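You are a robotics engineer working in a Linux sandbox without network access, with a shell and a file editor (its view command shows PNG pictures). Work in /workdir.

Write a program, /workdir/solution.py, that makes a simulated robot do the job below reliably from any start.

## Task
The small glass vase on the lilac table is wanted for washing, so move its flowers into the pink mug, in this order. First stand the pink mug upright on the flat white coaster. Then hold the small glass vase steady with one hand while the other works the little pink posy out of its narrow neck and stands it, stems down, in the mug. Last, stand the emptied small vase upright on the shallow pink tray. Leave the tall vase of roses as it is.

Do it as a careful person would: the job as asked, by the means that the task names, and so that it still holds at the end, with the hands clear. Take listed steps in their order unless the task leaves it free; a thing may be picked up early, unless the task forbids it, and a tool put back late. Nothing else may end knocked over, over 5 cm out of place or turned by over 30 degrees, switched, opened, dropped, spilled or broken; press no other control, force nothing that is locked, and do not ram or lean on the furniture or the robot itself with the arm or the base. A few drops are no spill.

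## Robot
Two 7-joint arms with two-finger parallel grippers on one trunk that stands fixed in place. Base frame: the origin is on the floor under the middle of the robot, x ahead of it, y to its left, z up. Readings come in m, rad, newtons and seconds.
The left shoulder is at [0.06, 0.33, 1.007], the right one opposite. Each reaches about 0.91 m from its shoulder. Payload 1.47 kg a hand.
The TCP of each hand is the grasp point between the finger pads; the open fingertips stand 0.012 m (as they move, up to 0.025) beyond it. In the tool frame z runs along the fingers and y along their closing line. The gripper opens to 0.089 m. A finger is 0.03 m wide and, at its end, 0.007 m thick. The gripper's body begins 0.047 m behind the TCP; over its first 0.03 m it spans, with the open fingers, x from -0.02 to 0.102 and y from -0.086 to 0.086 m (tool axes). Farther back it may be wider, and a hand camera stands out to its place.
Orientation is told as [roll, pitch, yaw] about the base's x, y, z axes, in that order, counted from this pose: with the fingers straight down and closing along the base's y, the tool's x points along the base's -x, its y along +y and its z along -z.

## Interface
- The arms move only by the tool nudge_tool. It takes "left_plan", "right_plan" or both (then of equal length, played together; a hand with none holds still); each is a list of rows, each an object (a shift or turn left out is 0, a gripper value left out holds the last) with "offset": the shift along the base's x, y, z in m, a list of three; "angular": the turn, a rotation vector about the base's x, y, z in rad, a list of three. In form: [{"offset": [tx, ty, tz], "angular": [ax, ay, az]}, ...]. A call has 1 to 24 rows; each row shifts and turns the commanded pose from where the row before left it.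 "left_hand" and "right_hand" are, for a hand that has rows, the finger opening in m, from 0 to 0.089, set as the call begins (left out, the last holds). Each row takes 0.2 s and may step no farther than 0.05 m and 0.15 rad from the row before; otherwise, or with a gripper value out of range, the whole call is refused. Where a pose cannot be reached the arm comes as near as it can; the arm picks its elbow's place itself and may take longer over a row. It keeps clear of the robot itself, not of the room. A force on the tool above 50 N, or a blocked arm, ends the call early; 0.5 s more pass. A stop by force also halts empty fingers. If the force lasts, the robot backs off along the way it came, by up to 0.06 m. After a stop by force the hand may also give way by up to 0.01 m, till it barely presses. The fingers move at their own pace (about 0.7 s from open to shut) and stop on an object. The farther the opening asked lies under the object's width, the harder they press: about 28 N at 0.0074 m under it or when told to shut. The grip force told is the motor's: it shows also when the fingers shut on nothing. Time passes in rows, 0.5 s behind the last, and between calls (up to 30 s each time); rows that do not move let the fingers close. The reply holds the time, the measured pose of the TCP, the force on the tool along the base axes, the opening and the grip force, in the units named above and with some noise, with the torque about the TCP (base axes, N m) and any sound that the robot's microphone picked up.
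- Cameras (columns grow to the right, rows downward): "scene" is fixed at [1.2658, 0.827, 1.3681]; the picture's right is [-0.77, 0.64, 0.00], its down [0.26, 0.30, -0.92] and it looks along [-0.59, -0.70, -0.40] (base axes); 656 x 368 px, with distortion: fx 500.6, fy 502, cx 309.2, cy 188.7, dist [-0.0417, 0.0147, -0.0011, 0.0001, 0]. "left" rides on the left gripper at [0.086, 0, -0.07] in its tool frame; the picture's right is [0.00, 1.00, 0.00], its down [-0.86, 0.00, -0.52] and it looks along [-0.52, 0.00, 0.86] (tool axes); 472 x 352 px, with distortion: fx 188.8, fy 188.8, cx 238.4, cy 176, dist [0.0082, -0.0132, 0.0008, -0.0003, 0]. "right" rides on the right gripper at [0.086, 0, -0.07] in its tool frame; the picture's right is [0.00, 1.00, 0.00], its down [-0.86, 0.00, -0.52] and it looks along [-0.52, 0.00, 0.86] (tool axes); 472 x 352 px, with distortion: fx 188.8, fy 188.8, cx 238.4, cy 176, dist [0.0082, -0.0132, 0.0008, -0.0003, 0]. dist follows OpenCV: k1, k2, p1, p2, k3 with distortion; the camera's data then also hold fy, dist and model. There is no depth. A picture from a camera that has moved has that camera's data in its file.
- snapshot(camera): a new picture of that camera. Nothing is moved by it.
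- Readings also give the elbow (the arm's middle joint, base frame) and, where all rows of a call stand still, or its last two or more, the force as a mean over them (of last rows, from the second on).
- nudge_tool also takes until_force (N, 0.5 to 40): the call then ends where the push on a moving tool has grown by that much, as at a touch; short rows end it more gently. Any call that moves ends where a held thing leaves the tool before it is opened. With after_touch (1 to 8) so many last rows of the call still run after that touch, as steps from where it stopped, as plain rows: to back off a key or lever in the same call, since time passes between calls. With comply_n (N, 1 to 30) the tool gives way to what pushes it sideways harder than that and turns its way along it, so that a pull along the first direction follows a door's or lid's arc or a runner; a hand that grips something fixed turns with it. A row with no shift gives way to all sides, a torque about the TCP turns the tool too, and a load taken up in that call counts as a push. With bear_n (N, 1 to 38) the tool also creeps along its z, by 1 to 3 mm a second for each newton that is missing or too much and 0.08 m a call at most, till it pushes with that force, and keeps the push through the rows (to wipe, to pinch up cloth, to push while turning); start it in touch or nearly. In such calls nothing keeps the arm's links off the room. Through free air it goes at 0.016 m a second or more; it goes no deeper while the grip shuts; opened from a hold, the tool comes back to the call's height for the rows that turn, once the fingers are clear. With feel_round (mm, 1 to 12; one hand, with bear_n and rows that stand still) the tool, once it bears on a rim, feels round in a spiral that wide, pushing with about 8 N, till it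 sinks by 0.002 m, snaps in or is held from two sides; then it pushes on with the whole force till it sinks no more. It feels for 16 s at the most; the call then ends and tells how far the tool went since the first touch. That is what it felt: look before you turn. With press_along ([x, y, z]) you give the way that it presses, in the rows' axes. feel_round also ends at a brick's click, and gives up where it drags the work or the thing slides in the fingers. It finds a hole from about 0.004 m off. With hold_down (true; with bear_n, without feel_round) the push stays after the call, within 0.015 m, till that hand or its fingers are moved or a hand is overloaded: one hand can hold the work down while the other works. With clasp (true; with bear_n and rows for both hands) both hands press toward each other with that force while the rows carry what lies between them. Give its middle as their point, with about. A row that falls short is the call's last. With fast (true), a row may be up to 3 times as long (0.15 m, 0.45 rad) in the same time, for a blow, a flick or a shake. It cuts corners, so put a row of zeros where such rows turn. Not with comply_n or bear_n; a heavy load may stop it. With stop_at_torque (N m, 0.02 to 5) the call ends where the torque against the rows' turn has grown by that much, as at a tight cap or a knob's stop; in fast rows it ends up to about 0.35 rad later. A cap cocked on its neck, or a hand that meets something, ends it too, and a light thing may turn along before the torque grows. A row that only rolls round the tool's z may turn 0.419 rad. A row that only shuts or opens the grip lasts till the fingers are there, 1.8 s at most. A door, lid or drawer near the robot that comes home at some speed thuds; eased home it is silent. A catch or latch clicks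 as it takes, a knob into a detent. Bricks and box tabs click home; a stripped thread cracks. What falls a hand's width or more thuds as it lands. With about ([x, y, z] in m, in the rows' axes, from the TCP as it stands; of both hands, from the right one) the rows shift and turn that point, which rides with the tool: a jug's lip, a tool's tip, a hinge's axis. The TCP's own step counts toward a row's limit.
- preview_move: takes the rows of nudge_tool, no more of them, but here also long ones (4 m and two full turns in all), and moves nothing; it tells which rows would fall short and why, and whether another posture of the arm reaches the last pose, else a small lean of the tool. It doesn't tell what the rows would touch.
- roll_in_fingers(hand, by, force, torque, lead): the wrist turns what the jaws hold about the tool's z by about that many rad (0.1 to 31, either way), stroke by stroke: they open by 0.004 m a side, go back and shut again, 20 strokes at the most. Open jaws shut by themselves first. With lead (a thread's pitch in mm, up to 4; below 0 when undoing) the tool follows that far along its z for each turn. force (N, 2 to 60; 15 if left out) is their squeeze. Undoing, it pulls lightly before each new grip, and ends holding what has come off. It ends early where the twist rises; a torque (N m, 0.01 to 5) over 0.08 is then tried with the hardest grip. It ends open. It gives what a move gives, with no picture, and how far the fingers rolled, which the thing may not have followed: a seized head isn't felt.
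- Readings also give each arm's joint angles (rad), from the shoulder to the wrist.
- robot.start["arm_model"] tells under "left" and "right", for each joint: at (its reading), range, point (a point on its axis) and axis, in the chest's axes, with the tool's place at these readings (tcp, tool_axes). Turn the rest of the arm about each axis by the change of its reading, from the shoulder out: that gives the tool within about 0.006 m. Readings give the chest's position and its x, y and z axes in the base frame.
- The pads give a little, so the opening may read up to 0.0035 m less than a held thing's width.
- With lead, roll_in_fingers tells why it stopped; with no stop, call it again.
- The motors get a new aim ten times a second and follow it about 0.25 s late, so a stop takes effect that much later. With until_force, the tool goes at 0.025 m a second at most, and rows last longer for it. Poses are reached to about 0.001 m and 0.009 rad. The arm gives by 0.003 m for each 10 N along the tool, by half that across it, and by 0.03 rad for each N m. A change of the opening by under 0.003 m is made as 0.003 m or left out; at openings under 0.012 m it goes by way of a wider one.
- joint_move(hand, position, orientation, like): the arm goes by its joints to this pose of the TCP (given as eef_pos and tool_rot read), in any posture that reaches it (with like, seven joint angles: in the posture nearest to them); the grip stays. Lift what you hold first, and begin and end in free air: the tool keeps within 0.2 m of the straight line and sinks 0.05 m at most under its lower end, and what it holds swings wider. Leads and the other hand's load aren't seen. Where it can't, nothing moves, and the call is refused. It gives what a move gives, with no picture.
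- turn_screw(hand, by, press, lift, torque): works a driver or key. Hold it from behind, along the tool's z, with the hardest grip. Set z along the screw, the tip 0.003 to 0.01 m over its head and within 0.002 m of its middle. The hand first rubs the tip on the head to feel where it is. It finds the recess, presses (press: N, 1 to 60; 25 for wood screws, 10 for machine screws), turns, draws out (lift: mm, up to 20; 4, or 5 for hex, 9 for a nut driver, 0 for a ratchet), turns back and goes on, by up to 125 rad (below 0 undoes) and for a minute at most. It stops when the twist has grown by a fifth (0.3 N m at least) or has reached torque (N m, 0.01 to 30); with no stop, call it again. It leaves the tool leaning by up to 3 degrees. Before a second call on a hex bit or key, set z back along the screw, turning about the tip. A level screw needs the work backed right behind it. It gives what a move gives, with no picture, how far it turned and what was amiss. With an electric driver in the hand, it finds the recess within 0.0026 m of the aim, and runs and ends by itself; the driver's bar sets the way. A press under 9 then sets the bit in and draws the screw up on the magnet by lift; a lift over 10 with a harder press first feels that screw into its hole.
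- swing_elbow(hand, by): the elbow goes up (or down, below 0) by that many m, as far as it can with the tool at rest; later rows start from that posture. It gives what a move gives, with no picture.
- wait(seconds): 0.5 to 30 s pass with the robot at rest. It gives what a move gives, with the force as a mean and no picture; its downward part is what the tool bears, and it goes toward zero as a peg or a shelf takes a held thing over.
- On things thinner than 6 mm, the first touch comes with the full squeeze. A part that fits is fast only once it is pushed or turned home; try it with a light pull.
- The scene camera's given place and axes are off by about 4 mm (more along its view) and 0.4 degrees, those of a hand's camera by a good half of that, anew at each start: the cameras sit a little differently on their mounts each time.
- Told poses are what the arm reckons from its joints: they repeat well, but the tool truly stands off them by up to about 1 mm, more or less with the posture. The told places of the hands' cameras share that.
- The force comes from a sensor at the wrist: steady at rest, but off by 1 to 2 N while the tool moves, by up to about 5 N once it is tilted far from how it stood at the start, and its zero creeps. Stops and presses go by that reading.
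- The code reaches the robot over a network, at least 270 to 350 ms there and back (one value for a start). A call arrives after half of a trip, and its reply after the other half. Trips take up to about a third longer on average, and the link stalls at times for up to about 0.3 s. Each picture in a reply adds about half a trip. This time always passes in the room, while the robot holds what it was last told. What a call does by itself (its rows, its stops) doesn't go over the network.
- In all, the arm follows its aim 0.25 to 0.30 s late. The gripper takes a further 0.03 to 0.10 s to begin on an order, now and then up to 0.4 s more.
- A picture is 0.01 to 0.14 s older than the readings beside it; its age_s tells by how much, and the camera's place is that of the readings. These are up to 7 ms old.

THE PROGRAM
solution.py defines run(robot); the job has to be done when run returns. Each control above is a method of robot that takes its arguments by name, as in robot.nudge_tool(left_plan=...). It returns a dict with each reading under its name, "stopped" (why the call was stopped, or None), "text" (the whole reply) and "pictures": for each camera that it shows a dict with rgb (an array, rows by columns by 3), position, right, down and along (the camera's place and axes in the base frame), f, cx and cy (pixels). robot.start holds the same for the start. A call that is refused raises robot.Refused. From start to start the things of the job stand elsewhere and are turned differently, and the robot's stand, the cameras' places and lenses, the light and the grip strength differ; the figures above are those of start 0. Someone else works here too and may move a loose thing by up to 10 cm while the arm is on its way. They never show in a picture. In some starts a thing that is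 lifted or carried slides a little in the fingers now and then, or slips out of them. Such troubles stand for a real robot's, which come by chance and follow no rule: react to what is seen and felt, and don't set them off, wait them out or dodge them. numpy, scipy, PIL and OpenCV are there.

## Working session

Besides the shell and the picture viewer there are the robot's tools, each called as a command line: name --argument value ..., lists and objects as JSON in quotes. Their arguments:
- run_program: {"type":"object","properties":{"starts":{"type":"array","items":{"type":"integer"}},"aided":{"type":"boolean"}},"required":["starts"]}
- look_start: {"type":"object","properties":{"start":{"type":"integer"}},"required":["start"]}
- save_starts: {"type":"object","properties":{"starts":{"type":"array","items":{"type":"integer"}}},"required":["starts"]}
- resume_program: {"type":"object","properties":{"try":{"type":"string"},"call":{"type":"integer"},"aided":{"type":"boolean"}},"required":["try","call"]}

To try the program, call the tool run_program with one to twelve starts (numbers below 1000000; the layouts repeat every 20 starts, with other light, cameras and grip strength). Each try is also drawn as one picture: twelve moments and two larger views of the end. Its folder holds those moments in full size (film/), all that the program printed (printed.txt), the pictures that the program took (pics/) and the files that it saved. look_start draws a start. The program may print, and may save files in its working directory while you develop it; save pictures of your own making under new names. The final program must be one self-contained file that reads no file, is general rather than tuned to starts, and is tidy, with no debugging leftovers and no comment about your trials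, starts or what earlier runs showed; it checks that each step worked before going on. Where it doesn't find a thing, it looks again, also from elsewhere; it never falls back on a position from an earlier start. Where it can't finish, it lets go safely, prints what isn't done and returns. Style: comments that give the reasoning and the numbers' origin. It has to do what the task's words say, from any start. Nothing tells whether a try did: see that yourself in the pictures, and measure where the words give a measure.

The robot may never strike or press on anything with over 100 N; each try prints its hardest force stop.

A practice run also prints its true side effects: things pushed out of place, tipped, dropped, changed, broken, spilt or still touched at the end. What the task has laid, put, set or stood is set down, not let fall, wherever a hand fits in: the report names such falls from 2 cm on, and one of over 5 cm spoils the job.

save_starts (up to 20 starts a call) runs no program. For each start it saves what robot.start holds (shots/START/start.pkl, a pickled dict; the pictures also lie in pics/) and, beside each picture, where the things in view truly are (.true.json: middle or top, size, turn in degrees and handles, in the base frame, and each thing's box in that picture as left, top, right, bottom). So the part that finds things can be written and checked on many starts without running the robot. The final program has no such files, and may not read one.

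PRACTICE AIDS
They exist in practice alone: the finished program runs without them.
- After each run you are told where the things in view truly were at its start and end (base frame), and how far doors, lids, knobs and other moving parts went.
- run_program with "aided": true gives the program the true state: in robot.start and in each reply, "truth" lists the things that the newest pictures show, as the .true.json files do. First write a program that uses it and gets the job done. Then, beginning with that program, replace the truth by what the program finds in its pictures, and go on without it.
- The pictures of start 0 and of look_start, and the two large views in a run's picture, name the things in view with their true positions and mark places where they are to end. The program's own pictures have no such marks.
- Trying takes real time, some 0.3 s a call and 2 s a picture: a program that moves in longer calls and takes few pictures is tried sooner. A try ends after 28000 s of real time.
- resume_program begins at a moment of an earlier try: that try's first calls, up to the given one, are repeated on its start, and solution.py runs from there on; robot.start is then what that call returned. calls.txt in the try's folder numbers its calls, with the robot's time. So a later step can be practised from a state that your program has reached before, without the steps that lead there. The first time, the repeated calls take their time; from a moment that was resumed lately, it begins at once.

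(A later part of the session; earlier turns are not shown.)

```bash
cd /workdir; ls; ls dev dev/src; wc -l dev/src/*; cat dev/build.py; cat dev/src/y_log.py; cat dev/src/x_exp.py
```

```text
dev
pics
runs
shots
solution.py
start0
summ.py
dev:
build.py
cam.py
carve.py
drift.py
e1.py
e2.py
e3.py
e4.py
e5.py
e6.py
e7.py
e8.py
e9.py
explib.py
grid.py
grid2.py
key.sh
kin.py
mont.py
plantest.py
posy.npy
reach.py
rel.py
src

dev/src:
a_head.py
b_geom.py
c_plan.py
d_arms.py
e_stub.py
f_job.py
x_exp.py
y_log.py
   68 dev/src/a_head.py
  198 dev/src/b_geom.py
  206 dev/src/c_plan.py
  107 dev/src/d_arms.py
   21 dev/src/e_stub.py
  295 dev/src/f_job.py
   11 dev/src/x_exp.py
   58 dev/src/y_log.py
  964 total
import sys
parts={'exp':'a_head b_geom c_plan d_arms e_stub f_job y_log x_exp','stub':'a_head b_geom c_plan d_arms e_stub f_job y_log','log':'a_head b_geom c_plan d_arms e_eyes f_job y_log z_eyelog','final':'a_head b_geom c_plan d_arms e_eyes f_job'}[sys.argv[1]].split()
open('/workdir/solution.py','w').write(''.join(open(f'/workdir/dev/src/{n}.py').read() for n in parts))

# ---- dev logging ----
import pickle,sys,traceback
LOG=open('log.txt','w');TH={};LOOKS=[]
LIMIT=210
class Stop(Exception):pass
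def note(*a):print(*a,file=LOG,flush=True)
def brief(t):
    return '[%s] y%d t%d'%(' '.join('%.0f'%(1000*v) for v in t['centre']),t['yaw'],t['tilt'])
SHORT={'mug':'mug','coaster':'coa','small glass vase':'vase','pink posy':'posy','nib drying tray':'tray'}
LASTP={}
def absorb(rep):
    out=''
    for t in rep.get('truth') or []:
        TH[t['name']]=t
        if t['name'] in SHORT:
            b=brief(t)
            o=LASTP.get(t['name'])
            if o is None or np.abs(np.array(o['centre'])-t['centre']).max()>0.0015 or abs(o['tilt']-t['tilt'])>1 or abs(o['yaw']-t['yaw'])>3:
                out+=' %s%s'%(SHORT[t['name']],b);LASTP[t['name']]=t
    return out
_call=Arms.call;NC=[0]
def call(self,control,**a):
    rep=_call(self,control,**a);NC[0]+=1
    ch=absorb(rep)
    if rep['clock']>LIMIT:raise Stop
    if control in('snapshot','wait'):
        if ch:note('   snap',ch)
        return rep
    side=a.get('hand') or ('left' if 'left_plan' in a else 'right')
    p=self.pose(side);fr=[f.name for f in traceback.extract_stack()[:-1] if f.name not in('call','send','run','<module>','move','_run_code','_run_module_as_main')][-2:]
    if any(f.name in('pull_posy_out','stand_posy_in_mug') for f in traceback.extract_stack()) and p[2]<0.97:
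        a=deg(TH['pink posy']['yaw']);r=axes(p)@(np.array(TH['pink posy']['centre'])-0.006*np.array([np.cos(a),np.sin(a),0])-p[:3])*1000
        ch+=' REL(f%.0f s%.0f u%.0f) t%d'%(r[2],r[1],r[0],TH['pink posy']['tilt'])
    note('%d %.0fs %s %s (%.0f %.0f %.0f y%.0f p%.0f) o%.0f F%s%s%s'%(NC[0],rep['clock'],'/'.join(fr),side[0],*(1000*p[:3]),*np.degrees(p[3:]),1000*self.opening(side),
        np.round(rep[side+'_force']).astype(int).tolist(),' STOP:'+rep['stopped'][:90] if rep['stopped'] else '',ch))
    return rep
Arms.call=call
_can=Arms.can_follow
def can(self,side,w):
    r=_can(self,side,w)
    if not r:note('preview refuses',side,' '.join('(%.2f %.2f %.2f y%.0f p%.0f)'%(*p[:3],*np.degrees(p[3:])) for p in w[2:-2]))
    return r
Arms.can_follow=can
_run=run
def run(robot):
    note('start',absorb(robot.start))
    C0=true_things(TH)['coaster']
    global print
    import builtins
    def print(*a,**k):
        builtins.print(*a,**k)
        if 'file' not in k:builtins.print('##',*a,file=LOG,flush=True)
    try:_run(robot)
    except Stop:print('cut off')
    finally:
        T=true_things(TH);note('END coaster drift %.0f mug-coa %.0f posy tilt %d posy-mug %.0f vase-tray %.0f vase tilt %d'%(1000*apart(T['coaster'],C0),1000*apart(T['mug'],T['coaster']),TH['pink posy']['tilt'],1000*apart(T['heads'],T['mug']),1000*apart(T['vase'],T['tray']),TH['small glass vase']['tilt']))
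        pickle.dump(LOOKS,open('looks.pkl','wb'))

_r1=_run
def _run(robot):
    global BIAS
    BIAS=[0.012,0.018,0.024][int(robot.start['pictures']['scene']['rgb'].sum())%3];note('## BIAS',BIAS)
    _r1(robot)
_pp=Job.stand_posy_in_mug
def pp(self):
    _pp(self)
    if TH['pink posy']['tilt']>60:self.look();raise Stop
Job.stand_posy_in_mug=pp
```

```bash
cd /workdir; cat dev/src/a_head.py dev/src/b_geom.py dev/src/c_plan.py
```

```text
"""Move the posy from the small glass vase into the pink mug, and the vase onto the tray.

1. The right hand stands the mug on the coaster, its handle facing away from the hand.
2. The left hand holds the vase on the table; the right hand takes the stems between the
   vase's lip and the flower heads, draws them out and stands them in the mug.
3. The left hand stands the empty vase on the tray.

Both hands need a clear, level run-up to the vase.  Where there is none, or where the flowers
are in the mug's way, the vase is first carried a little aside.

Every step is a loop of look, plan, act and look again, so a thing that somebody has moved or
that has slipped from the fingers is simply found anew.

A hand's pose is [x, y, z, yaw, pitch]: its fingers point along yaw, dip by pitch and close
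level, and its camera is on top.  A thing's place is [x, y, z, turn].  Units: m, rad, N.
"""
from contextlib import suppress
from itertools import product

import cv2
import numpy as np
from scipy.spatial.transform import Rotation

deg = np.radians

# Sizes, measured in camera pictures rectified to scale.
TABLE = 0.761                        # top of the runner; the bare table is 1 mm lower
MUG_RADIUS, MUG_HEIGHT = 0.039, 0.095
HANDLE_REACH = 0.077                 # from the mug's axis
COASTER_HALF, COASTER_HEIGHT = 0.0475, 0.004
TRAY_HALF, TRAY_HEIGHT, TRAY_FLOOR = (0.070, 0.055), 0.015, 0.003
VASE_RADIUS, VASE_HEIGHT = 0.029, 0.068
HEADS_RADIUS, HEADS_HALF_HEIGHT = 0.055, 0.028
HEADS_ABOVE_FOOT = 0.114             # middle of the flower heads over the foot of the vase
POSY_LEAN = 0.028                    # the heads' shift when the posy leans its 20 degrees

# The robot, from its description and its arm model.
OPEN = 0.089
FINGER_HALF_WIDTH = 0.015
SHOULDER = {"left": np.array([0.06, 0.33, 1.007]), "right": np.array([0.06, -0.33, 1.007])}
UPPER_ARM, FOREARM = 0.2976, 0.3511
WRIST_BEHIND, WRIST_ASIDE = 0.247, 0.076     # the wrist's centre, from the TCP
INWARD = {"left": -1, "right": 1}            # the sign of a yaw toward the robot's middle
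OTHER = {"left": "right", "right": "left"}

# At rest the hands wait high up at their own sides, where each camera sees the whole work area.
HOME = {side: np.array([0.43, -0.27 * s, 1.04, deg(32) * s, deg(36)]) for side, s in INWARD.items()}
HOME_POSTURE = [-0.1, -0.4, 0.2, 2.3, 0.7, 0.7, -0.9]    # elbow up, wrist in mid-range
FLY = 1.0        # at this height the lowest part of a hand is 4 cm above the flowers
RUN_UP = 0.085   # a grip is approached along the fingers from here, just clear of the thing
LIFT = 0.025     # things are carried low, but a centimetre above the tray's rim

# Grips: the TCP's height over the thing's foot, and how far it stops short of the thing's axis.
# Mug: as deep as the palm, 47 mm behind the TCP, allows.  Vase: as low as the box under the
# gripper allows; a steeper hand would have its camera over the flowers.  Stems: the finger's
# lower edge a millimetre over the vase's lip.
GRIP = {"mug": (MUG_HEIGHT - 0.022, 0.003), "vase": (0.045, 0.012),
        "stems": (VASE_HEIGHT + FINGER_HALF_WIDTH + 0.002, -0.015)}
WIDTH = {"mug": 2 * MUG_RADIUS, "vase": 2 * VASE_RADIUS}
HOLD_PITCH = deg(7)
STEMS_OPENING = 0.062    # lets in the fan of stems, yet passes under most of the heads
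HANDS_APART = deg(104)   # from this angle on the two grippers' knuckles miss each other


class Trouble(Exception):
    """Something did not go as planned; the step starts over with a new look."""


# ---------------------------------------------------------------------------------------------
# Geometry: the arms as balls, the things as rounded upright prisms
# ---------------------------------------------------------------------------------------------

def unit(v):
    return v / np.maximum(np.linalg.norm(v, axis=-1, keepdims=True), 1e-9)


def dot(a, b):
    return np.sum(a * b, axis=-1, keepdims=True)


def wrap(angle):
    return (angle + np.pi) % (2 * np.pi) - np.pi


def stack(*parts):
    return np.stack(np.broadcast_arrays(*parts), axis=-1).astype(float)


def apart(a, b):
    """Level distance between places."""
    return np.hypot(a[..., 0] - b[..., 0], a[..., 1] - b[..., 1])


def axes(pose):
    """The tool's x (camera side), y (closing line) and z (fingers) as rows."""
    cy, sy = np.cos(pose[..., 3]), np.sin(pose[..., 3])
    cp, sp = np.cos(pose[..., 4]), np.sin(pose[..., 4])
    return np.stack([stack(cy * sp, sy * sp, cp), stack(sy, -cy, 0), stack(cy * cp, sy * cp, -sp)], -2)


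def shifted(pose, ahead=0.0, up=0.0, right=0.0):
    """The pose moved level along its yaw, straight up, and along its closing line."""
    c, s = np.cos(pose[..., 3]), np.sin(pose[..., 3])
    return pose + stack(ahead * c + right * s, ahead * s - right * c, up, 0, 0)


def aloft(pose):
    """The pose raised clear of the flowers.  A level hand hangs lower under its TCP than a steep one."""
    height = FLY - 0.04 * np.minimum(1, pose[..., 4] / deg(45))
    return shifted(pose, up=np.maximum(0, height - pose[..., 2]))


def run_up(name, grip):
    """The two poses by which a hand comes to its grip, and leaves it again."""
    if name == "mug":        # along the fingers
        return [shifted(grip, ahead=-d * np.cos(grip[..., 4]), up=d * np.sin(grip[..., 4])) for d in (RUN_UP, 0.04)]
    if name == "vase":       # with the box under the gripper above the tray's rim, then straight down
        return [shifted(grip, ahead=-RUN_UP + 0.005, up=0.025), shifted(grip, up=0.018)]
    return [shifted(grip, ahead=-RUN_UP - 0.01, up=-0.003), shifted(grip, up=-0.003)]    # low, under the heads


def grip_pose(name, place, yaw, pitch):
    height, short = GRIP[name]
    return shifted(stack(place[..., 0], place[..., 1], place[..., 2] + height, yaw, pitch), ahead=-short)


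def bearing(side, place):
    """The direction from an arm's shoulder to a place."""
    return np.arctan2(place[..., 1] - SHOULDER[side][1], place[..., 0] - SHOULDER[side][0])


def between(waypoints, n):
    """n poses along each straight leg; the leg's steps become the first axis."""
    return np.concatenate([np.linspace(a, b, n) for a, b in zip(waypoints, waypoints[1:])])


def hand_balls(opening):
    """[x, y, z, radius] in the tool's frame, traced from pictures of the gripper."""
    tip = 0.012 + 0.0125 * (1 - (opening / OPEN) ** 3)       # the fingers swing forward as they shut
    half = [(x, opening / 2 + 0.006, tip - back, 0.007)       # finger
            for x in (-0.009, 0.009) for back in (0.006, 0.02, 0.035)]
    half += [(0, opening / 2 + 0.022, tip - 0.056, 0.014),    # finger's pivot
             (0, 0.056 + 0.2 * opening, -0.062, 0.013),       # knuckle
             (0, 0.034, -0.068, 0.022), (0, 0.012, -0.07, 0.024),                  # palm
             (0, 0.022, -0.1, 0.033), (0, 0.012, -0.135, 0.039),                   # body
             (-0.051, 0.014, -0.084, 0.004), (-0.051, 0.014, -0.111, 0.004)]       # box underneath
    middle = [(0.092, 0, -0.079, 0.018), (0.06, 0, -0.103, 0.01), (-0.038, 0, -0.097, 0.017),
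              (0, 0, -0.18, 0.041), (0, 0, -0.215, 0.041), (0, 0, -0.25, 0.043)]   # camera, wrist
    return np.array(half + [(x, -y, z, r) for x, y, z, r in half] + middle)


def spare_reach(side, pose):
    """How much farther the wrist could go from the shoulder, at best."""
    fingers = axes(pose)[..., 2, :]
    flange = pose[..., :3] - WRIST_BEHIND * fingers - SHOULDER[side]
    along = dot(flange, fingers)
    across = np.linalg.norm(flange - along * fingers, axis=-1)
    return UPPER_ARM + FOREARM - np.hypot(along[..., 0], across - WRIST_ASIDE)


def elbow_and_wrist(side, pose):
    """Where an elbow-up arm has them.  The wrist stands off the tool's axis on the side that the
    forearm comes from, so the two are found by iteration."""
    shoulder, fingers = SHOULDER[side], axes(pose)[..., 2, :]
    flange = pose[..., :3] - WRIST_BEHIND * fingers
    wrist = flange
    for _ in range(5):
        span = np.clip(np.linalg.norm(wrist - shoulder, axis=-1, keepdims=True), 0.1, UPPER_ARM + FOREARM)
        line = unit(wrist - shoulder)
        out = (UPPER_ARM ** 2 - FOREARM ** 2 + span ** 2) / (2 * span)
        rise = np.sqrt(np.maximum(UPPER_ARM ** 2 - out ** 2, 0))
        elbow = shoulder + out * line + rise * unit([0, 0, 1] - line[..., 2:] * line)
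        forearm = unit(wrist - elbow) - [0, 0, 0.2]          # its roll axis dips by 12 degrees more
        wrist = (wrist + flange - WRIST_ASIDE * unit(forearm - dot(forearm, fingers) * fingers)) / 2
    return elbow, wrist


def with_radius(points, radius):
    return np.concatenate([points, np.broadcast_to(np.reshape(radius, (-1, 1)), points.shape[:-1] + (1,))], -1)


def arm_balls(side, pose, opening):
    """[x, y, z, radius] of the hand, the wrist and the forearm, in the base frame."""
    hand = hand_balls(opening)
    elbow, wrist = elbow_and_wrist(side, pose)
    forearm = np.stack([wrist + t * (elbow - wrist) for t in np.linspace(0, 1, 6)], -2)
    return np.concatenate([with_radius(pose[..., None, :3] + hand[:, :3] @ axes(pose), hand[:, 3]),
                           with_radius(forearm, 0.058)], -2)


def rings(*levels):
    """Small balls that outline a round thing; each level is (radius, height)."""
    turns = np.linspace(0, 2 * np.pi, 12, endpoint=False)
    return np.concatenate([stack((r - 0.004) * np.cos(turns), (r - 0.004) * np.sin(turns), z, 0.004)
                           for r, z in levels])


def outline(name, with_posy=False):
    """Balls of a thing that is carried, in its own frame (origin at its foot, handle along x)."""
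    if name == "mug":
        handle = [(0.058, 0, 0.08, 0.007), (0.07, 0, 0.055, 0.007), (0.058, 0, 0.03, 0.007)]
        return np.concatenate([rings(*[(MUG_RADIUS, z) for z in (0.004, 0.035, 0.065, 0.091)]), handle])
    heads = [(HEADS_RADIUS + POSY_LEAN, 0.085), (HEADS_RADIUS + POSY_LEAN, 0.12)] if with_posy else []
    return rings((VASE_RADIUS, 0.004), (VASE_RADIUS, 0.035), (VASE_RADIUS, 0.064), *heads)


def placed(balls, place):
    """Balls given in a thing's own frame, brought to the base frame."""
    c, s = np.cos(place[..., 3:4]), np.sin(place[..., 3:4])
    x, y, z, r = balls.T
    return stack(place[..., 0:1] + c * x - s * y, place[..., 1:2] + s * x + c * y, place[..., 2:3] + z, r)


def carried(name, pose, turn=0.0):
    """The place of a thing in the hand; turn is its direction relative to the hand's yaw."""
    height, short = GRIP[name]
    centre = shifted(pose, ahead=short, up=-height)
    return stack(centre[..., 0], centre[..., 1], centre[..., 2], pose[..., 3] + turn)


def solids(things, without=()):
    """Each thing as prisms (x, y, turn, half length, half width, rounding, bottom, top)."""
    found = {}
    for name, (x, y, z, turn) in things.items():
        if name == "mug":
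            middle, half = (HANDLE_REACH + MUG_RADIUS) / 2, (HANDLE_REACH - MUG_RADIUS) / 2
            found["mug"] = (x, y, 0, 0, 0, MUG_RADIUS, z, z + MUG_HEIGHT)
            found["handle"] = (x + middle * np.cos(turn), y + middle * np.sin(turn), turn,
                               half - 0.007, 0, 0.007, z + 0.02, z + MUG_HEIGHT - 0.008)
        elif name == "coaster":
            found[name] = (x, y, turn, COASTER_HALF, COASTER_HALF, 0, z, z + COASTER_HEIGHT)
        elif name == "tray":
            found[name] = (x, y, turn, *TRAY_HALF, 0, z, z + TRAY_HEIGHT)
        elif name == "vase":
            found[name] = (x, y, 0, 0, 0, VASE_RADIUS, z, z + VASE_HEIGHT)
        elif name == "heads":
            found[name] = (x, y, 0, 0, 0, HEADS_RADIUS, z - HEADS_HALF_HEIGHT, z + HEADS_HALF_HEIGHT)
    return {name: prism for name, prism in found.items() if name not in without}


def gap(balls, prisms, other_balls=None):
    """The least distance from a set of balls to the things and to another set of balls.

    The grips' heights already keep the hands off the table, and the coaster is little more than
    table.  A millimetre is safe there, so these gaps count five-fold."""
    x, y, z, r = np.moveaxis(balls, -1, 0)
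    least = 5 * (z - r - TABLE + 0.001) + 0.005
    for name, (px, py, turn, half_x, half_y, rounding, bottom, top) in prisms.items():
        c, s = np.cos(turn), np.sin(turn)
        out_x = np.abs(c * (x - px) + s * (y - py)) - half_x
        out_y = np.abs(c * (y - py) - s * (x - px)) - half_y
        level = np.maximum(np.hypot(np.maximum(out_x, 0), np.maximum(out_y, 0)) - rounding, 0)
        upward = np.maximum(np.maximum(bottom - z, z - top), 0) * (2 if name == "tray" else 1)
        if name == "coaster":
            least = np.minimum(least, np.hypot(level, 5 * np.maximum(z - r - top, 0)))
        else:
            least = np.minimum(least, np.hypot(level, upward) - r)
    least = least.min(-1)
    if other_balls is not None:
        squared = (dot(balls[..., :3], balls[..., :3]) + dot(other_balls[:, :3], other_balls[:, :3]).T
                   - 2 * balls[..., :3] @ other_balls[:, :3].T)
        distance = np.sqrt(np.maximum(squared, 0)) - balls[..., 3:] - other_balls[:, 3]
        least = np.minimum(least, distance.min((-1, -2)))
    return least


# ---------------------------------------------------------------------------------------------
# Planning
# ---------------------------------------------------------------------------------------------

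TIGHT = 0.008    # the least gap accepted: about twice the cameras' error
ROOMY = 0.025    # a wider gap than this is no better
BLOCKED = -1.0
HANDLE_ASIDE = deg(54)   # up to this far off the fingers' direction the mug's handle misses them by 2 cm


def room_at(side, name, grips, opening, prisms, other_balls=None):
    """The gap around a hand that comes down from above and runs up to these grips."""
    before, near = run_up(name, grips)
    poses = np.concatenate([np.linspace(aloft(before), before, 4)[:-1], np.linspace(before, near, 4), [grips]])
    room = gap(arm_balls(side, poses, opening), prisms, other_balls).min(0)
    return np.where(spare_reach(side, poses).min(0) > 0.001, np.minimum(room, ROOMY), BLOCKED)


def awkwardness(side, grips):
    """A cost for the wrist.  A level hand in line with its arm is at the limit of two wrist joints,
    so a yaw some 30 degrees inward of the arm is best; a stretched arm has no play left."""
    inward = INWARD[side] * (grips[..., 3] - bearing(side, grips))
    return (0.3 * np.abs(inward - deg(30)) + 0.3 * (inward < deg(12))
            + np.maximum(0, 1 - spare_reach(side, grips) / 0.03))


def cost_of(side, grips, room):
    return np.where(room >= TIGHT, awkwardness(side, grips) + 2 * (1 - room / ROOMY), np.inf)


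def cheapest_first(cost, most):
    """The indices of the possible choices in an array of costs."""
    order = np.argsort(cost, axis=None)[:most]
    return [np.unravel_index(i, cost.shape) for i in order if np.isfinite(cost.flat[i])]


def level_yaws(side, place):
    """Yaws for a nearly level hand: inward of the arm, since the wrist cannot swing through that line."""
    return bearing(side, place)[..., None] + INWARD[side] * deg(np.arange(4, 75, 5))


def carry_path(side, start, end, opening, load, prisms, other_balls):
    """Waypoints from start to end that keep the arm and its load clear: straight if that is roomy,
    else by the best single corner.  load gives the load's balls at the hand's poses."""
    def room(waypoints):
        poses = between(waypoints, 10)
        balls = np.concatenate([arm_balls(side, poses, opening), load(poses)], -2)
        gaps = np.where(spare_reach(side, poses) > 0.001, gap(balls, prisms, other_balls), BLOCKED)
        return np.minimum(gaps.min(0), ROOMY)

    straight = room([start, end])
    if straight >= min(0.015, room([start, start]), room([end, end])) - 0.001 and straight >= TIGHT / 2:
        return [start, end]
    x, y, yaw = np.meshgrid(np.arange(0.5, 0.9, 0.055), np.arange(-0.27, 0.33, 0.055),
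                            np.linspace(start[3], end[3], 3))
    corners = stack(x, y, max(start[2], end[2]), yaw, start[4]).reshape(-1, 5)
    rooms = room([np.broadcast_to(start, corners.shape), corners, np.broadcast_to(end, corners.shape)])
    length = apart(corners, start) + apart(corners, end)
    best = np.argmin(np.where(rooms >= TIGHT / 2, length - 10 * rooms, np.inf))
    if rooms[best] >= max(TIGHT / 2, straight + 0.002):
        return [start, corners[best], end]
    return [start, end] if straight >= TIGHT / 2 else None


def load_of(name, turn=0.0, with_posy=False):
    return lambda poses: placed(outline(name, with_posy), carried(name, poses, turn))


def low_carry(side, grip, release, name, load, prisms, other_balls):
    """The whole way from a grip to the release, or None."""
    path = carry_path(side, shifted(grip, up=LIFT), shifted(release, up=LIFT + grip[2] - release[2]),
                      WIDTH[name], load, prisms, other_balls)
    return path and [grip, *path, release]


def handle_off_line(place, handle):
    """How far a mug's handle is from pointing away from the right hand when that comes level."""
    return np.abs(wrap(handle - bearing("right", place) - deg(20)))


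def mug_moves(side, things, goal, other_balls, grip=None):
    """Ways to stand the mug at goal, the best first; from the given grip, if it is held already.

    The pitch stays the same all the way, which keeps the mug upright.  The handle has to lie
    ahead of the fingers, and to end pointing away from the right arm, so that those fingers can
    later pass down beside the mug."""
    mug = things["mug"]
    around = solids(things, without=("mug", "handle"))
    if grip is None:
        pitch = deg(np.arange(30, 76, 5))[:, None]
        grips = grip_pose("mug", mug, bearing(side, mug) + INWARD[side] * deg(np.arange(-100, 141, 10)), pitch)
        aside = np.abs(wrap(mug[3] - grips[..., 3]))
        take = (cost_of(side, grips, room_at(side, "mug", grips, OPEN, around, other_balls))
                + np.where(aside < HANDLE_ASIDE, 0.5 * aside, np.inf) + np.abs(pitch - deg(55)))
    else:
        pitch, grips, take = grip[4].reshape(1, 1), grip.reshape(1, 1, 5), np.zeros((1, 1))
    turn = wrap(mug[3] - grips[..., 3])
    releases = grip_pose("mug", goal, bearing(side, goal) + INWARD[side] * deg(np.arange(-70, 81, 10)), pitch)
    put = cost_of(side, releases, room_at(side, "mug", releases, OPEN, around, other_balls))
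    handle = releases[:, None, :, 3] + turn[:, :, None]
    off_line = handle_off_line(goal, handle)
    standing = placed(outline("mug"), stack(goal[0], goal[1], goal[2] + 0.005, handle))
    fits = gap(standing, solids(things, without=("mug", "handle", "coaster"))) >= TIGHT
    cost = take[:, :, None] + put[:, None, :] + np.where(fits & (off_line < HANDLE_ASIDE), 0.6 * off_line, np.inf)
    for p, i, j in cheapest_first(cost, 12):
        way = low_carry(side, grips[p, i], releases[p, j], "mug", load_of("mug", turn[p, i]), around, other_balls)
        if way:
            yield way


def vase_moves(side, things, goal, other_balls, grip=None):
    """Ways to stand the vase at goal, the best first; from the given grip, if it is held already."""
    around = solids(things, without=("vase", "heads"))
    if grip is None:
        # A steeper hand gets its box over the tray; at 20 degrees its palm is just under the heads.
        pitch = np.array([[HOLD_PITCH], [deg(14)]])
        grips = grip_pose("vase", things["vase"], level_yaws(side, things["vase"]), pitch)
        take = cost_of(side, grips, room_at(side, "vase", grips, OPEN, around, other_balls)) + 4 * pitch
    else:
        pitch, grips, take = grip[4].reshape(1, 1), grip.reshape(1, 1, 5), np.zeros((1, 1))
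    releases = grip_pose("vase", goal, level_yaws(side, goal), pitch)
    put = cost_of(side, releases, room_at(side, "vase", releases, OPEN, around, other_balls))
    for p, i, j in cheapest_first(take[:, :, None] + put[:, None, :], 4):
        way = low_carry(side, grips[p, i], releases[p, j], "vase", load_of("vase", with_posy="heads" in things),
                        around, other_balls)
        if way:
            yield way


def two_hand_costs(things, spots):
    """For the vase at each spot: the left hand's grips on it, the right hand's grips on the stems,
    and the cost of every pair of them."""
    around = solids(things, without=("vase", "heads"))
    holds = grip_pose("vase", spots[:, None], level_yaws("left", spots), HOLD_PITCH)
    pinches = grip_pose("stems", spots[:, None], level_yaws("right", spots), 0.0)
    left = cost_of("left", holds, room_at("left", "vase", holds, OPEN, around))
    right = cost_of("right", pinches, room_at("right", "stems", pinches, STEMS_OPENING, around))
    angle = pinches[:, None, :, 3] - holds[:, :, None, 3]
    crowding = np.where(angle >= HANDS_APART, 2 * np.maximum(0, HANDS_APART + deg(10) - angle), np.inf)
    return holds, pinches, left[:, :, None] + right[:, None, :] + crowding


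# In the right hand the stems lie this far ahead of the TCP and end this far below it.
STEMS_AHEAD, STEMS_BELOW = 0.008, 0.078
# The open fingers go down this far beside the mug, to get out from under the flower heads.
DUCK = 0.028


def posy_load(poses):
    centre = shifted(poses, ahead=STEMS_AHEAD)
    balls = rings((0.02, 0.004 - STEMS_BELOW), (0.015, -0.04), (HEADS_RADIUS, 0.015), (HEADS_RADIUS, 0.045))
    return placed(balls, centre[..., :4])


def posy_moves(things, start, left_balls):
    """Ways for the right hand from start to the pose where it lets the posy go, the best first."""
    mug = things["mug"]
    rim = mug[2] + MUG_HEIGHT
    yaws = bearing("right", mug) + deg(np.arange(4, 75, 5))
    releases = shifted(stack(mug[0], mug[1], rim + FINGER_HALF_WIDTH + 0.002, yaws, 0), ahead=-STEMS_AHEAD)
    room = room_at("right", "stems", shifted(releases, up=-DUCK), OPEN, solids(things, without=("mug", "heads")), left_balls)
    cost = cost_of("right", shifted(releases, up=-DUCK), room)
    height = rim + STEMS_BELOW + 0.018
    raised = shifted(start, up=max(0, height - start[2]))
    for (i,) in cheapest_first(cost, 4):
        path = carry_path("right", raised, shifted(releases[i], up=height - releases[i, 2]), 0.03, posy_load,
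                          solids(things, without=("heads",)), left_balls)
        if path:
            yield [start, *path, releases[i]]


def pulled_out(pinch):
    """The right hand's pose once the stems' ends are a finger's breadth over the vase's lip."""
    return shifted(pinch, ahead=-0.02, up=0.078, right=0.004)


def two_hand_plans(things, spot):
    """Pairs of the left hand's hold and the right hand's pinch for the vase at spot, from which the
    posy can go on to the mug, the best first."""
    holds, pinches, cost = two_hand_costs(things, spot[None])
    for _, i, j in cheapest_first(cost, 4):
        hold, pinch = holds[0, i], pinches[0, j]
        # The way is checked from the height of the left hand's camera on, where the posy is free of it.
        start = shifted(pulled_out(pinch), up=0.03)
        way = next(posy_moves({**things, "vase": spot}, start, arm_balls("left", hold, WIDTH["vase"])), None)
        if way:
            yield hold, pinch, way


def free_spots(things, later, keep_clear=None):
    """Spots for the vase, the best first: on the open table, near to where it stands, and with room
    for both hands once the things stand as in later.  With keep_clear (balls that the mug's move
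    sweeps) spots without that room follow as a last resort."""
    x, y = np.meshgrid(np.arange(0.56, 0.85, 0.025), np.arange(-0.2, 0.31, 0.025))
    spots = stack(x, y, TABLE, 0).reshape(-1, 4)
    standing = placed(outline("vase", with_posy=True), spots + [0, 0, 0.003, 0])
    room = gap(standing, solids(things, without=("vase", "heads")), keep_clear)
    spots = spots[(room >= ROOMY * 0.9) & (apart(spots, things["coaster"]) > 0.11)]
    cost = two_hand_costs(later, spots)[2].min((1, 2))
    if keep_clear is not None:
        cost = np.minimum(cost, 10)
    for (i,) in cheapest_first(cost + 3 * apart(spots, things["vase"]), 60):
        if cost[i] == 10 or next(two_hand_plans(later, spots[i]), None):
            yield spots[i]
```

```bash
cd /workdir; cat dev/src/d_arms.py dev/src/e_stub.py
```

```text
# ---------------------------------------------------------------------------------------------
# Moving the arms
# ---------------------------------------------------------------------------------------------

# The length of a row, which lasts 0.2 s.
BRISK, STEADY, CAREFUL, CREEP = 0.045, 0.022, 0.01, 0.002
FINGERS_DOWN = np.diag([-1.0, 1.0, -1.0])    # the tool's axes where its orientation reads zero


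def subdivided(waypoints, step):
    """Evenly spaced poses along the legs.  A turn of 3 rad counts as a metre, and no row may turn
    by more than 0.15 rad."""
    poses = []
    for a, b in zip(waypoints, waypoints[1:]):
        length, turn = np.linalg.norm(b[:3] - a[:3]), np.linalg.norm(b[3:] - a[3:])
        rows = max(1, length / step, turn / min(0.13, 6 * step))
        poses += list(np.linspace(a, b, int(np.ceil(rows)) + 1)[1:])
    return poses


class Arms:
    """The robot's controls in terms of five-number poses, and its newest readings."""

    def __init__(self, robot):
        self.robot = robot
        self.readings = dict(robot.start)
        self.home_joints = {}

    def call(self, control, **arguments):
        reply = getattr(self.robot, control)(**arguments)
        self.readings.update(reply)
        return reply

    def frame(self, side):
        """The TCP and the tool's axes (as rows)."""
        rotation = Rotation.from_euler("xyz", self.readings[f"{side}_tool_rot"]).as_matrix()
        return np.array(self.readings[f"{side}_eef_pos"]), (rotation @ FINGERS_DOWN).T

    def pose(self, side):
        position, (x, y, z) = self.frame(side)
        yaw = HOME[side][3] + wrap(np.arctan2(y[0], -y[1]) - HOME[side][3])
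        return np.array([*position, yaw, np.arctan2(-z[2], x[2])])

    def opening(self, side):
        return self.readings[f"{side}_opening"]

    def balls(self, side):
        return arm_balls(side, self.pose(side), self.opening(side))

    def rows(self, side, poses):
        frames = [self.frame(side)] + [(pose[:3], axes(pose)) for pose in poses]
        return [{"offset": (b - a).tolist(), "angular": Rotation.from_matrix(to.T @ fro).as_rotvec().tolist()}
                for (a, fro), (b, to) in zip(frames, frames[1:])]

    def can_follow(self, side, waypoints):
        """Ask the robot whether the arm can pass through these poses.  A preview takes 24 rows, so
        the spare ones go to the legs that turn most."""
        points = [self.pose(side), *waypoints]
        turns = np.linalg.norm(np.diff(points, axis=0)[:, 3:], axis=1) + 0.01
        counts = 1 + np.floor((24 - len(waypoints)) * turns / turns.sum()).astype(int)
        poses = np.concatenate([np.linspace(a, b, n + 1)[1:] for a, b, n in zip(points, points[1:], counts)])
        reply = self.robot.preview_move(**{f"{side}_plan": self.rows(side, poses)})
        return not reply.get(f"{side} hand would fall short")

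    def send(self, side, poses, opening=None, touch=None):
        """Play the poses, 24 to a call.  Gives the reason for an early stop, or None."""
        for first in range(0, len(poses), 24):
            arguments = {f"{side}_plan": self.rows(side, poses[first:first + 24])}
            if opening is not None:
                arguments[f"{side}_hand"] = float(opening)
            if touch:
                arguments["until_force"] = touch
            stopped = self.call("nudge_tool", **arguments)["stopped"]
            if stopped:
                return stopped
        return None

    def move(self, side, waypoints, step, opening=None, touch=None):
        """Go through the waypoints, and make sure of having got there."""
        stopped = self.send(side, subdivided([self.pose(side), *waypoints], step), opening, touch)
        miss = self.pose(side) - waypoints[-1]
        if np.linalg.norm(miss[:3]) > 0.006 or np.linalg.norm(miss[3:]) > deg(4):
            raise Trouble(f"the {side} hand did not get where it was sent ({stopped or 'out of reach'})")

    def lower_until_touch(self, side, pose):
        """Creep toward the pose; tells whether something was felt.  4 N is twice the sensor's
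        error on the move."""
        near = shifted(pose, up=min(0.01, self.pose(side)[2] - pose[2]))
        poses = subdivided([self.pose(side), near], 2 * CREEP) + subdivided([near, pose], CREEP)
        return bool(self.send(side, poses, touch=4.0))

    def fingers(self, side, opening):
        """Set the fingers, and give the opening at which they came to rest."""
        self.call("nudge_tool", **{f"{side}_plan": [{"offset": [0, 0, 0]}] * 2, f"{side}_hand": float(opening)})
        return self.opening(side)

    def unfold(self, side):
        """Go home by the joints, which also restores the posture that the plans count on."""
        rotation = Rotation.from_matrix(axes(HOME[side]).T @ FINGERS_DOWN)
        self.call("joint_move", hand=side, position=HOME[side][:3].tolist(),
                  orientation=rotation.as_euler("xyz").tolist(), like=HOME_POSTURE)
        self.home_joints[side] = self.joints(side)

    def joints(self, side):
        return np.array(self.readings[f"{side}_joint angles"])


def true_things(th):
    T={}
    t=th['mug'];a=deg(t['yaw']);T['mug']=np.array([t['centre'][0]-.019*np.cos(a),t['centre'][1]-.019*np.sin(a),TABLE,a])
    for n,k in (('coaster','coaster'),('tray','nib drying tray'),('vase','small glass vase')):
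        T[n]=np.array([*th[k]['centre'][:2],TABLE,deg(th[k]['yaw']) if n!='vase' else 0])
    if apart(T['mug'],T['coaster'])<0.03:T['mug'][2]+=COASTER_HEIGHT
    t=th['pink posy'];c=np.array(t['centre'])
    T['heads']=np.array([c[0],c[1],c[2]+0.04*np.cos(deg(t['tilt'])),0])
    if apart(T['heads'],T['vase'])<0.03 and t['tilt']>5:
        T['heads'][:2]+=unit(c[:2]-T['vase'][:2])*0.04*np.sin(deg(t['tilt']))
    return T
class Eyes:
    def __init__(self,arms):self.arms=arms
    def look(self,held):
        pics={c:self.arms.call('snapshot',camera=c)['pictures'][c] for c in('scene','left','right')}
        r={k:v for k,v in self.arms.readings.items() if k not in('pictures','text','truth','arm_model')}
        LOOKS.append(dict(pics=pics,readings=r,held=dict(held),truth=dict(TH),where=[f.name for f in traceback.extract_stack()][-4:-2]))
        note('look',len(LOOKS)-1)
        return true_things(TH)
```

```bash
cd /workdir; cat dev/src/f_job.py
```

```text
# ---------------------------------------------------------------------------------------------
# The job
# ---------------------------------------------------------------------------------------------

MOVED = 0.015        # a thing that is found this far from where it was needs a new plan
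MUG_BALANCE = 0.007
BIAS = 0.018
SQUEEZE = 0.008      # the fingers are asked this far under a thing's width: the full grip


def on_coaster(things):
    return things["coaster"] + [0, 0, COASTER_HEIGHT, 0]


def on_tray(things):
    return things["tray"] + [0, 0, TRAY_FLOOR, 0]


def toward_handle(mug, distance):
    return mug + [distance * np.cos(mug[3]), distance * np.sin(mug[3]), 0, 0]


def mug_is_placed(things):
    return apart(toward_handle(things["mug"], MUG_BALANCE), things["coaster"]) < 0.012


def posy_is_placed(things):
    return apart(things["heads"], things["mug"]) < MUG_RADIUS + 0.02 and things["heads"][2] > TABLE + MUG_HEIGHT


def vase_is_placed(things):
    return apart(things["vase"], things["tray"]) < 0.02


STEPS = {"the pink mug is not on the coaster": mug_is_placed,
         "the posy is not in the mug": posy_is_placed,
         "the small vase is not on the tray": vase_is_placed}


def whole_route(name, way):
    """A way from grip to release, with the hand's coming and going."""
    before, after = run_up(name, way[0])[0], run_up(name, way[-1])[0]
    return [aloft(before), before, *way, after, aloft(after)]


class Job:
    def __init__(self, robot):
        self.arms = Arms(robot)
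        self.eyes = Eyes(self.arms)
        self.things = {}
        self.after = {}        # side: the name of what it last reached for
        self.held = {}         # side: the name of what it holds
        self.way_back = {}     # side: the poses that lead back to where it took that

    def look(self):
        self.things = self.eyes.look(self.held)
        return self.things

    def first_possible(self, side, name, ways):
        return next((way for way in ways if self.arms.can_follow(side, whole_route(name, way))), None)

    def other_balls(self, side):
        return self.arms.balls(OTHER[side])

    # ----- What one hand does with one thing -----

    def approach(self, side, name, grip, opening, ignore):
        """Come down behind the grip and run up to it.  From above, and again at the start of the
        run-up, the hand looks whether all is still as planned, and corrects its aim."""
        thing = "vase" if name == "stems" else name
        self.after[side] = name
        planned = self.things[thing]
        for high in (True, False):
            before = run_up(name, grip)[0]
            self.arms.move(side, [aloft(before) if high else before], BRISK if high else STEADY, opening)
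            things = self.look()
            grip = grip_pose(name, things[thing], grip[3], grip[4])
            if apart(things[thing], planned) > MOVED or abs(wrap(things[thing][3] - planned[3])) > deg(15):
                raise Trouble(f"the {thing} has been moved")
            if room_at(side, name, grip, opening, solids(things, without=ignore)) < TIGHT / 3:
                raise Trouble(f"something is in the {side} hand's way")
        return grip

    def take(self, side, name, grip):
        ignore = ("mug", "handle") if name == "mug" else ("vase", "heads")
        grip = self.approach(side, name, grip, OPEN, ignore)
        self.arms.move(side, [*run_up(name, grip), grip], CAREFUL, touch=6.0 if name == "mug" else None)
        self.close_on(side, name, grip)
        return grip

    def close_on(self, side, name, grip):
        if abs(self.arms.fingers(side, WIDTH[name] - SQUEEZE) - WIDTH[name]) > 0.005:
            raise Trouble(f"the {side} hand did not get hold of the {name}")
        self.held[side], self.way_back[side] = name, [grip]

    def check_grip(self, side):
        """Empty fingers go on to the opening that was asked of them."""
        name = self.held[side]
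        if self.arms.opening(side) < (0.004 if name == "stems" else WIDTH[name] - SQUEEZE + 0.002):
            del self.held[side]
            raise Trouble(f"the {name} slipped from the {side} hand")

    def carry(self, side, waypoints, step=STEADY):
        self.way_back[side][:0] = [*waypoints[-2::-1], self.arms.pose(side)]
        try:
            self.arms.move(side, waypoints, step)
        finally:
            self.check_grip(side)

    def set_down(self, side, release):
        """Lower the load by touch, since it may have slid in the fingers, and open the hand."""
        if apart(self.arms.pose(side), release) > 0.002:
            self.arms.move(side, [shifted(release, up=self.arms.pose(side)[2] - release[2])], CAREFUL)
        self.arms.lower_until_touch(side, shifted(release, up=-0.004))
        self.let_go(side)

    def let_go(self, side):
        self.arms.fingers(side, OPEN)
        self.held.pop(side, None)

    def back_off(self, side):
        self.arms.move(side, run_up(self.after[side], self.arms.pose(side))[::-1], CAREFUL)

    def go_home(self, side):
        self.arms.move(side, [aloft(self.arms.pose(side)), HOME[side]], BRISK)
        if np.abs(self.arms.joints(side) - self.arms.home_joints[side]).max() > 0.3:
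            self.arms.unfold(side)

    def deliver(self, side, moves, goal_of, way):
        """Carry what the hand holds to its goal.  Over the goal it looks once more."""
        name = self.held[side]
        goal = goal_of(self.things)
        for _ in range(4):
            self.carry(side, way[1:-1])
            now = goal_of(self.look())
            if apart(now, goal) < MOVED:
                if goal_of is on_coaster:
                    self.seat_mug(side)
                else:
                    self.set_down(side, grip_pose(name, now, way[-1][3], way[-1][4]))
                self.back_off(side)
                return self.go_home(side)
            goal = now
            grip = shifted(self.arms.pose(side), up=-LIFT)
            way = next(moves(side, self.things, goal, self.other_balls(side), grip), None)
            if way is None:
                break
        raise Trouble(f"there is no way to the {name}'s place")

    def seat_mug(self, side):
        """Set the mug down with its weight over the coaster's middle.  On the cloth the two can go on
        rocking and creep away together, so the open hand watches, and seats a creeping mug anew."""
        yaw, pitch = self.arms.pose(side)[3:]
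        for tries_left in range(3, -1, -1):
            seat = toward_handle(np.append(on_coaster(self.things)[:3], self.things["mug"][3]), -MUG_BALANCE)
            self.set_down(side, grip_pose("mug", seat, yaw, pitch))
            first = self.look()["mug"]
            self.arms.call("wait", seconds=2.0)
            if apart(self.look()["mug"], first) < 0.0012 or not tries_left:
                return
            grip = grip_pose("mug", self.things["mug"], yaw, pitch)
            self.arms.move(side, [grip], CAREFUL)
            self.close_on(side, "mug", grip)
            self.carry(side, [shifted(grip, up=0.006)], CAREFUL)

    def transfer(self, side, name, moves, goal_of, way):
        grip = self.take(side, name, way[0])
        self.deliver(side, moves, goal_of, [grip, shifted(grip, up=LIFT), *way[2:]])

    # ----- The steps -----

    def put_vase_aside(self, spots):
        for spot in spots:
            for side in ("left", "right"):
                way = self.first_possible(side, "vase", vase_moves(side, self.things, spot, self.other_balls(side)))
                if way:
                    return self.transfer(side, "vase", vase_moves, lambda things: spot, way)
        raise Trouble("there is no free spot for the vase")

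    def move_mug(self):
        """Straight onto the coaster if a hand can; else a turn on the spot brings the handle round.
        Where only the flowers are in the way of either, they are put aside first."""
        things, mug = self.things, self.things["mug"]
        bare = {name: place for name, place in things.items() if name not in ("vase", "heads")}
        goals = [on_coaster] + [lambda things: mug] * int(handle_off_line(mug, mug[3]) > HANDLE_ASIDE)
        for goal_of, obstacles, side in product(goals, (things, bare), ("right", "left")):
            way = self.first_possible(side, "mug", mug_moves(side, obstacles, goal_of(things), self.other_balls(side)))
            if way and obstacles is things:
                return self.transfer(side, "mug", mug_moves, goal_of, way)
            if way:
                turn = mug[3] - way[0][3]
                poses = between(whole_route("mug", way)[1:-1], 5)
                swept = np.concatenate([arm_balls(side, poses, OPEN), load_of("mug", turn)(poses)], -2).reshape(-1, 4)
                low = swept[:, 2] - swept[:, 3] < FLY - 0.06
                later = {**things, "mug": carried("mug", way[-1], turn)}
                return self.put_vase_aside(free_spots(things, later, swept[low]))
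        raise Trouble("no hand can bring the mug to the coaster")

    def move_posy(self):
        for hold, pinch, way in two_hand_plans(self.things, self.things["vase"]):
            if (self.arms.can_follow("left", whole_route("vase", [hold]))
                    and self.arms.can_follow("right", whole_route("stems", [pinch, *way]))):
                break
        else:
            return self.put_vase_aside(free_spots(self.things, self.things))
        hold = self.take("left", "vase", hold)
        self.arms.lower_until_touch("left", shifted(hold, up=-0.005))
        self.pull_posy_out(pinch)
        self.stand_posy_in_mug()
        if not posy_is_placed(self.look()):
            raise Trouble("the posy did not stay in the mug")
        way = next(vase_moves("left", self.things, on_tray(self.things), self.other_balls("left"),
                              self.arms.pose("left")), None)
        if way is None:
            raise Trouble("the vase has to be gripped anew to reach the tray")
        self.deliver("left", vase_moves, on_tray, way)

    def pull_posy_out(self, pinch):
        pinch = self.approach("right", "stems", pinch, STEMS_OPENING, ("vase", "heads"))
        # The fingers come in a little low, under the heads, and rise over the vase's lip to shut.
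        self.arms.move("right", [*run_up("stems", pinch), pinch], CAREFUL)
        if self.arms.fingers("right", 0.0) < 0.008:
            raise Trouble("the right hand missed the stems")
        self.held["right"], self.way_back["right"] = "stems", [pinch]
        # The posy now leans forward.  Drawn back against the vase's wall, it comes upright again.
        out = pulled_out(pinch)
        self.carry("right", [shifted(pinch, ahead=-0.029, up=0.003), shifted(out, up=-0.068), out], 0.006)

    def stand_posy_in_mug(self):
        for _ in range(4):
            mug = self.look()["mug"]
            start = shifted(self.arms.pose("right"), up=max(0, TABLE + 0.193 - self.arms.pose("right")[2]))
            way = next(posy_moves(self.things, start, self.arms.balls("left")), None)
            if way is None:
                break
            self.carry("right", way[:-1])
            now = self.look()["mug"]
            if apart(now, mug) < MOVED:
                release = way[-1] + [*(now - mug)[:2], 0, 0, 0]
                self.carry("right", [shifted(release, up=way[-2][2] - release[2]), release], CAREFUL)
                release = shifted(release, ahead=-BIAS)
                self.carry("right", [release], 0.005)
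                for opening in (0.055, OPEN):
                    self.arms.fingers("right", opening)
                del self.held["right"]
                ducked = shifted(release, up=-DUCK)
                self.arms.move("right", [ducked, run_up("stems", ducked)[0]], CAREFUL)
                return self.go_home("right")
        raise Trouble("there is no way to the mug")

    def move_vase(self):
        for side in ("left", "right"):
            ways = vase_moves(side, self.things, on_tray(self.things), self.other_balls(side))
            way = self.first_possible(side, "vase", ways)
            if way:
                return self.transfer(side, "vase", vase_moves, on_tray, way)
        raise Trouble("no hand can bring the vase to the tray")

    def withdraw(self):
        """Put back what the hands hold, and bring them home, whatever else fails on the way."""
        for side in ("right", "left"):
            with suppress(Trouble):
                if side in self.held:
                    *way, grip = self.way_back[side]
                    self.arms.move(side, way or [grip], STEADY)
                    self.set_down(side, grip)
            self.let_go(side)
            with suppress(Trouble):
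                if self.arms.pose(side)[2] < FLY - 0.05:
                    self.back_off(side)
            with suppress(Trouble):
                self.go_home(side)


def run(robot):
    job = Job(robot)
    for side in HOME:
        job.arms.unfold(side)
    undone = list(STEPS)
    for _ in range(8):
        try:
            things = job.look()
            undone = [complaint for complaint, is_done in STEPS.items() if not is_done(things)]
            if not undone:
                return print("Done: the posy stands in the mug on the coaster, the vase on the tray.")
            if not mug_is_placed(things):
                job.move_mug()
            elif not posy_is_placed(things):
                job.move_posy()
            else:
                job.move_vase()
        except Trouble as trouble:
            print(f"Starting over: {trouble}.")
            job.withdraw()
    print("Not done:", "; ".join(undone))
```

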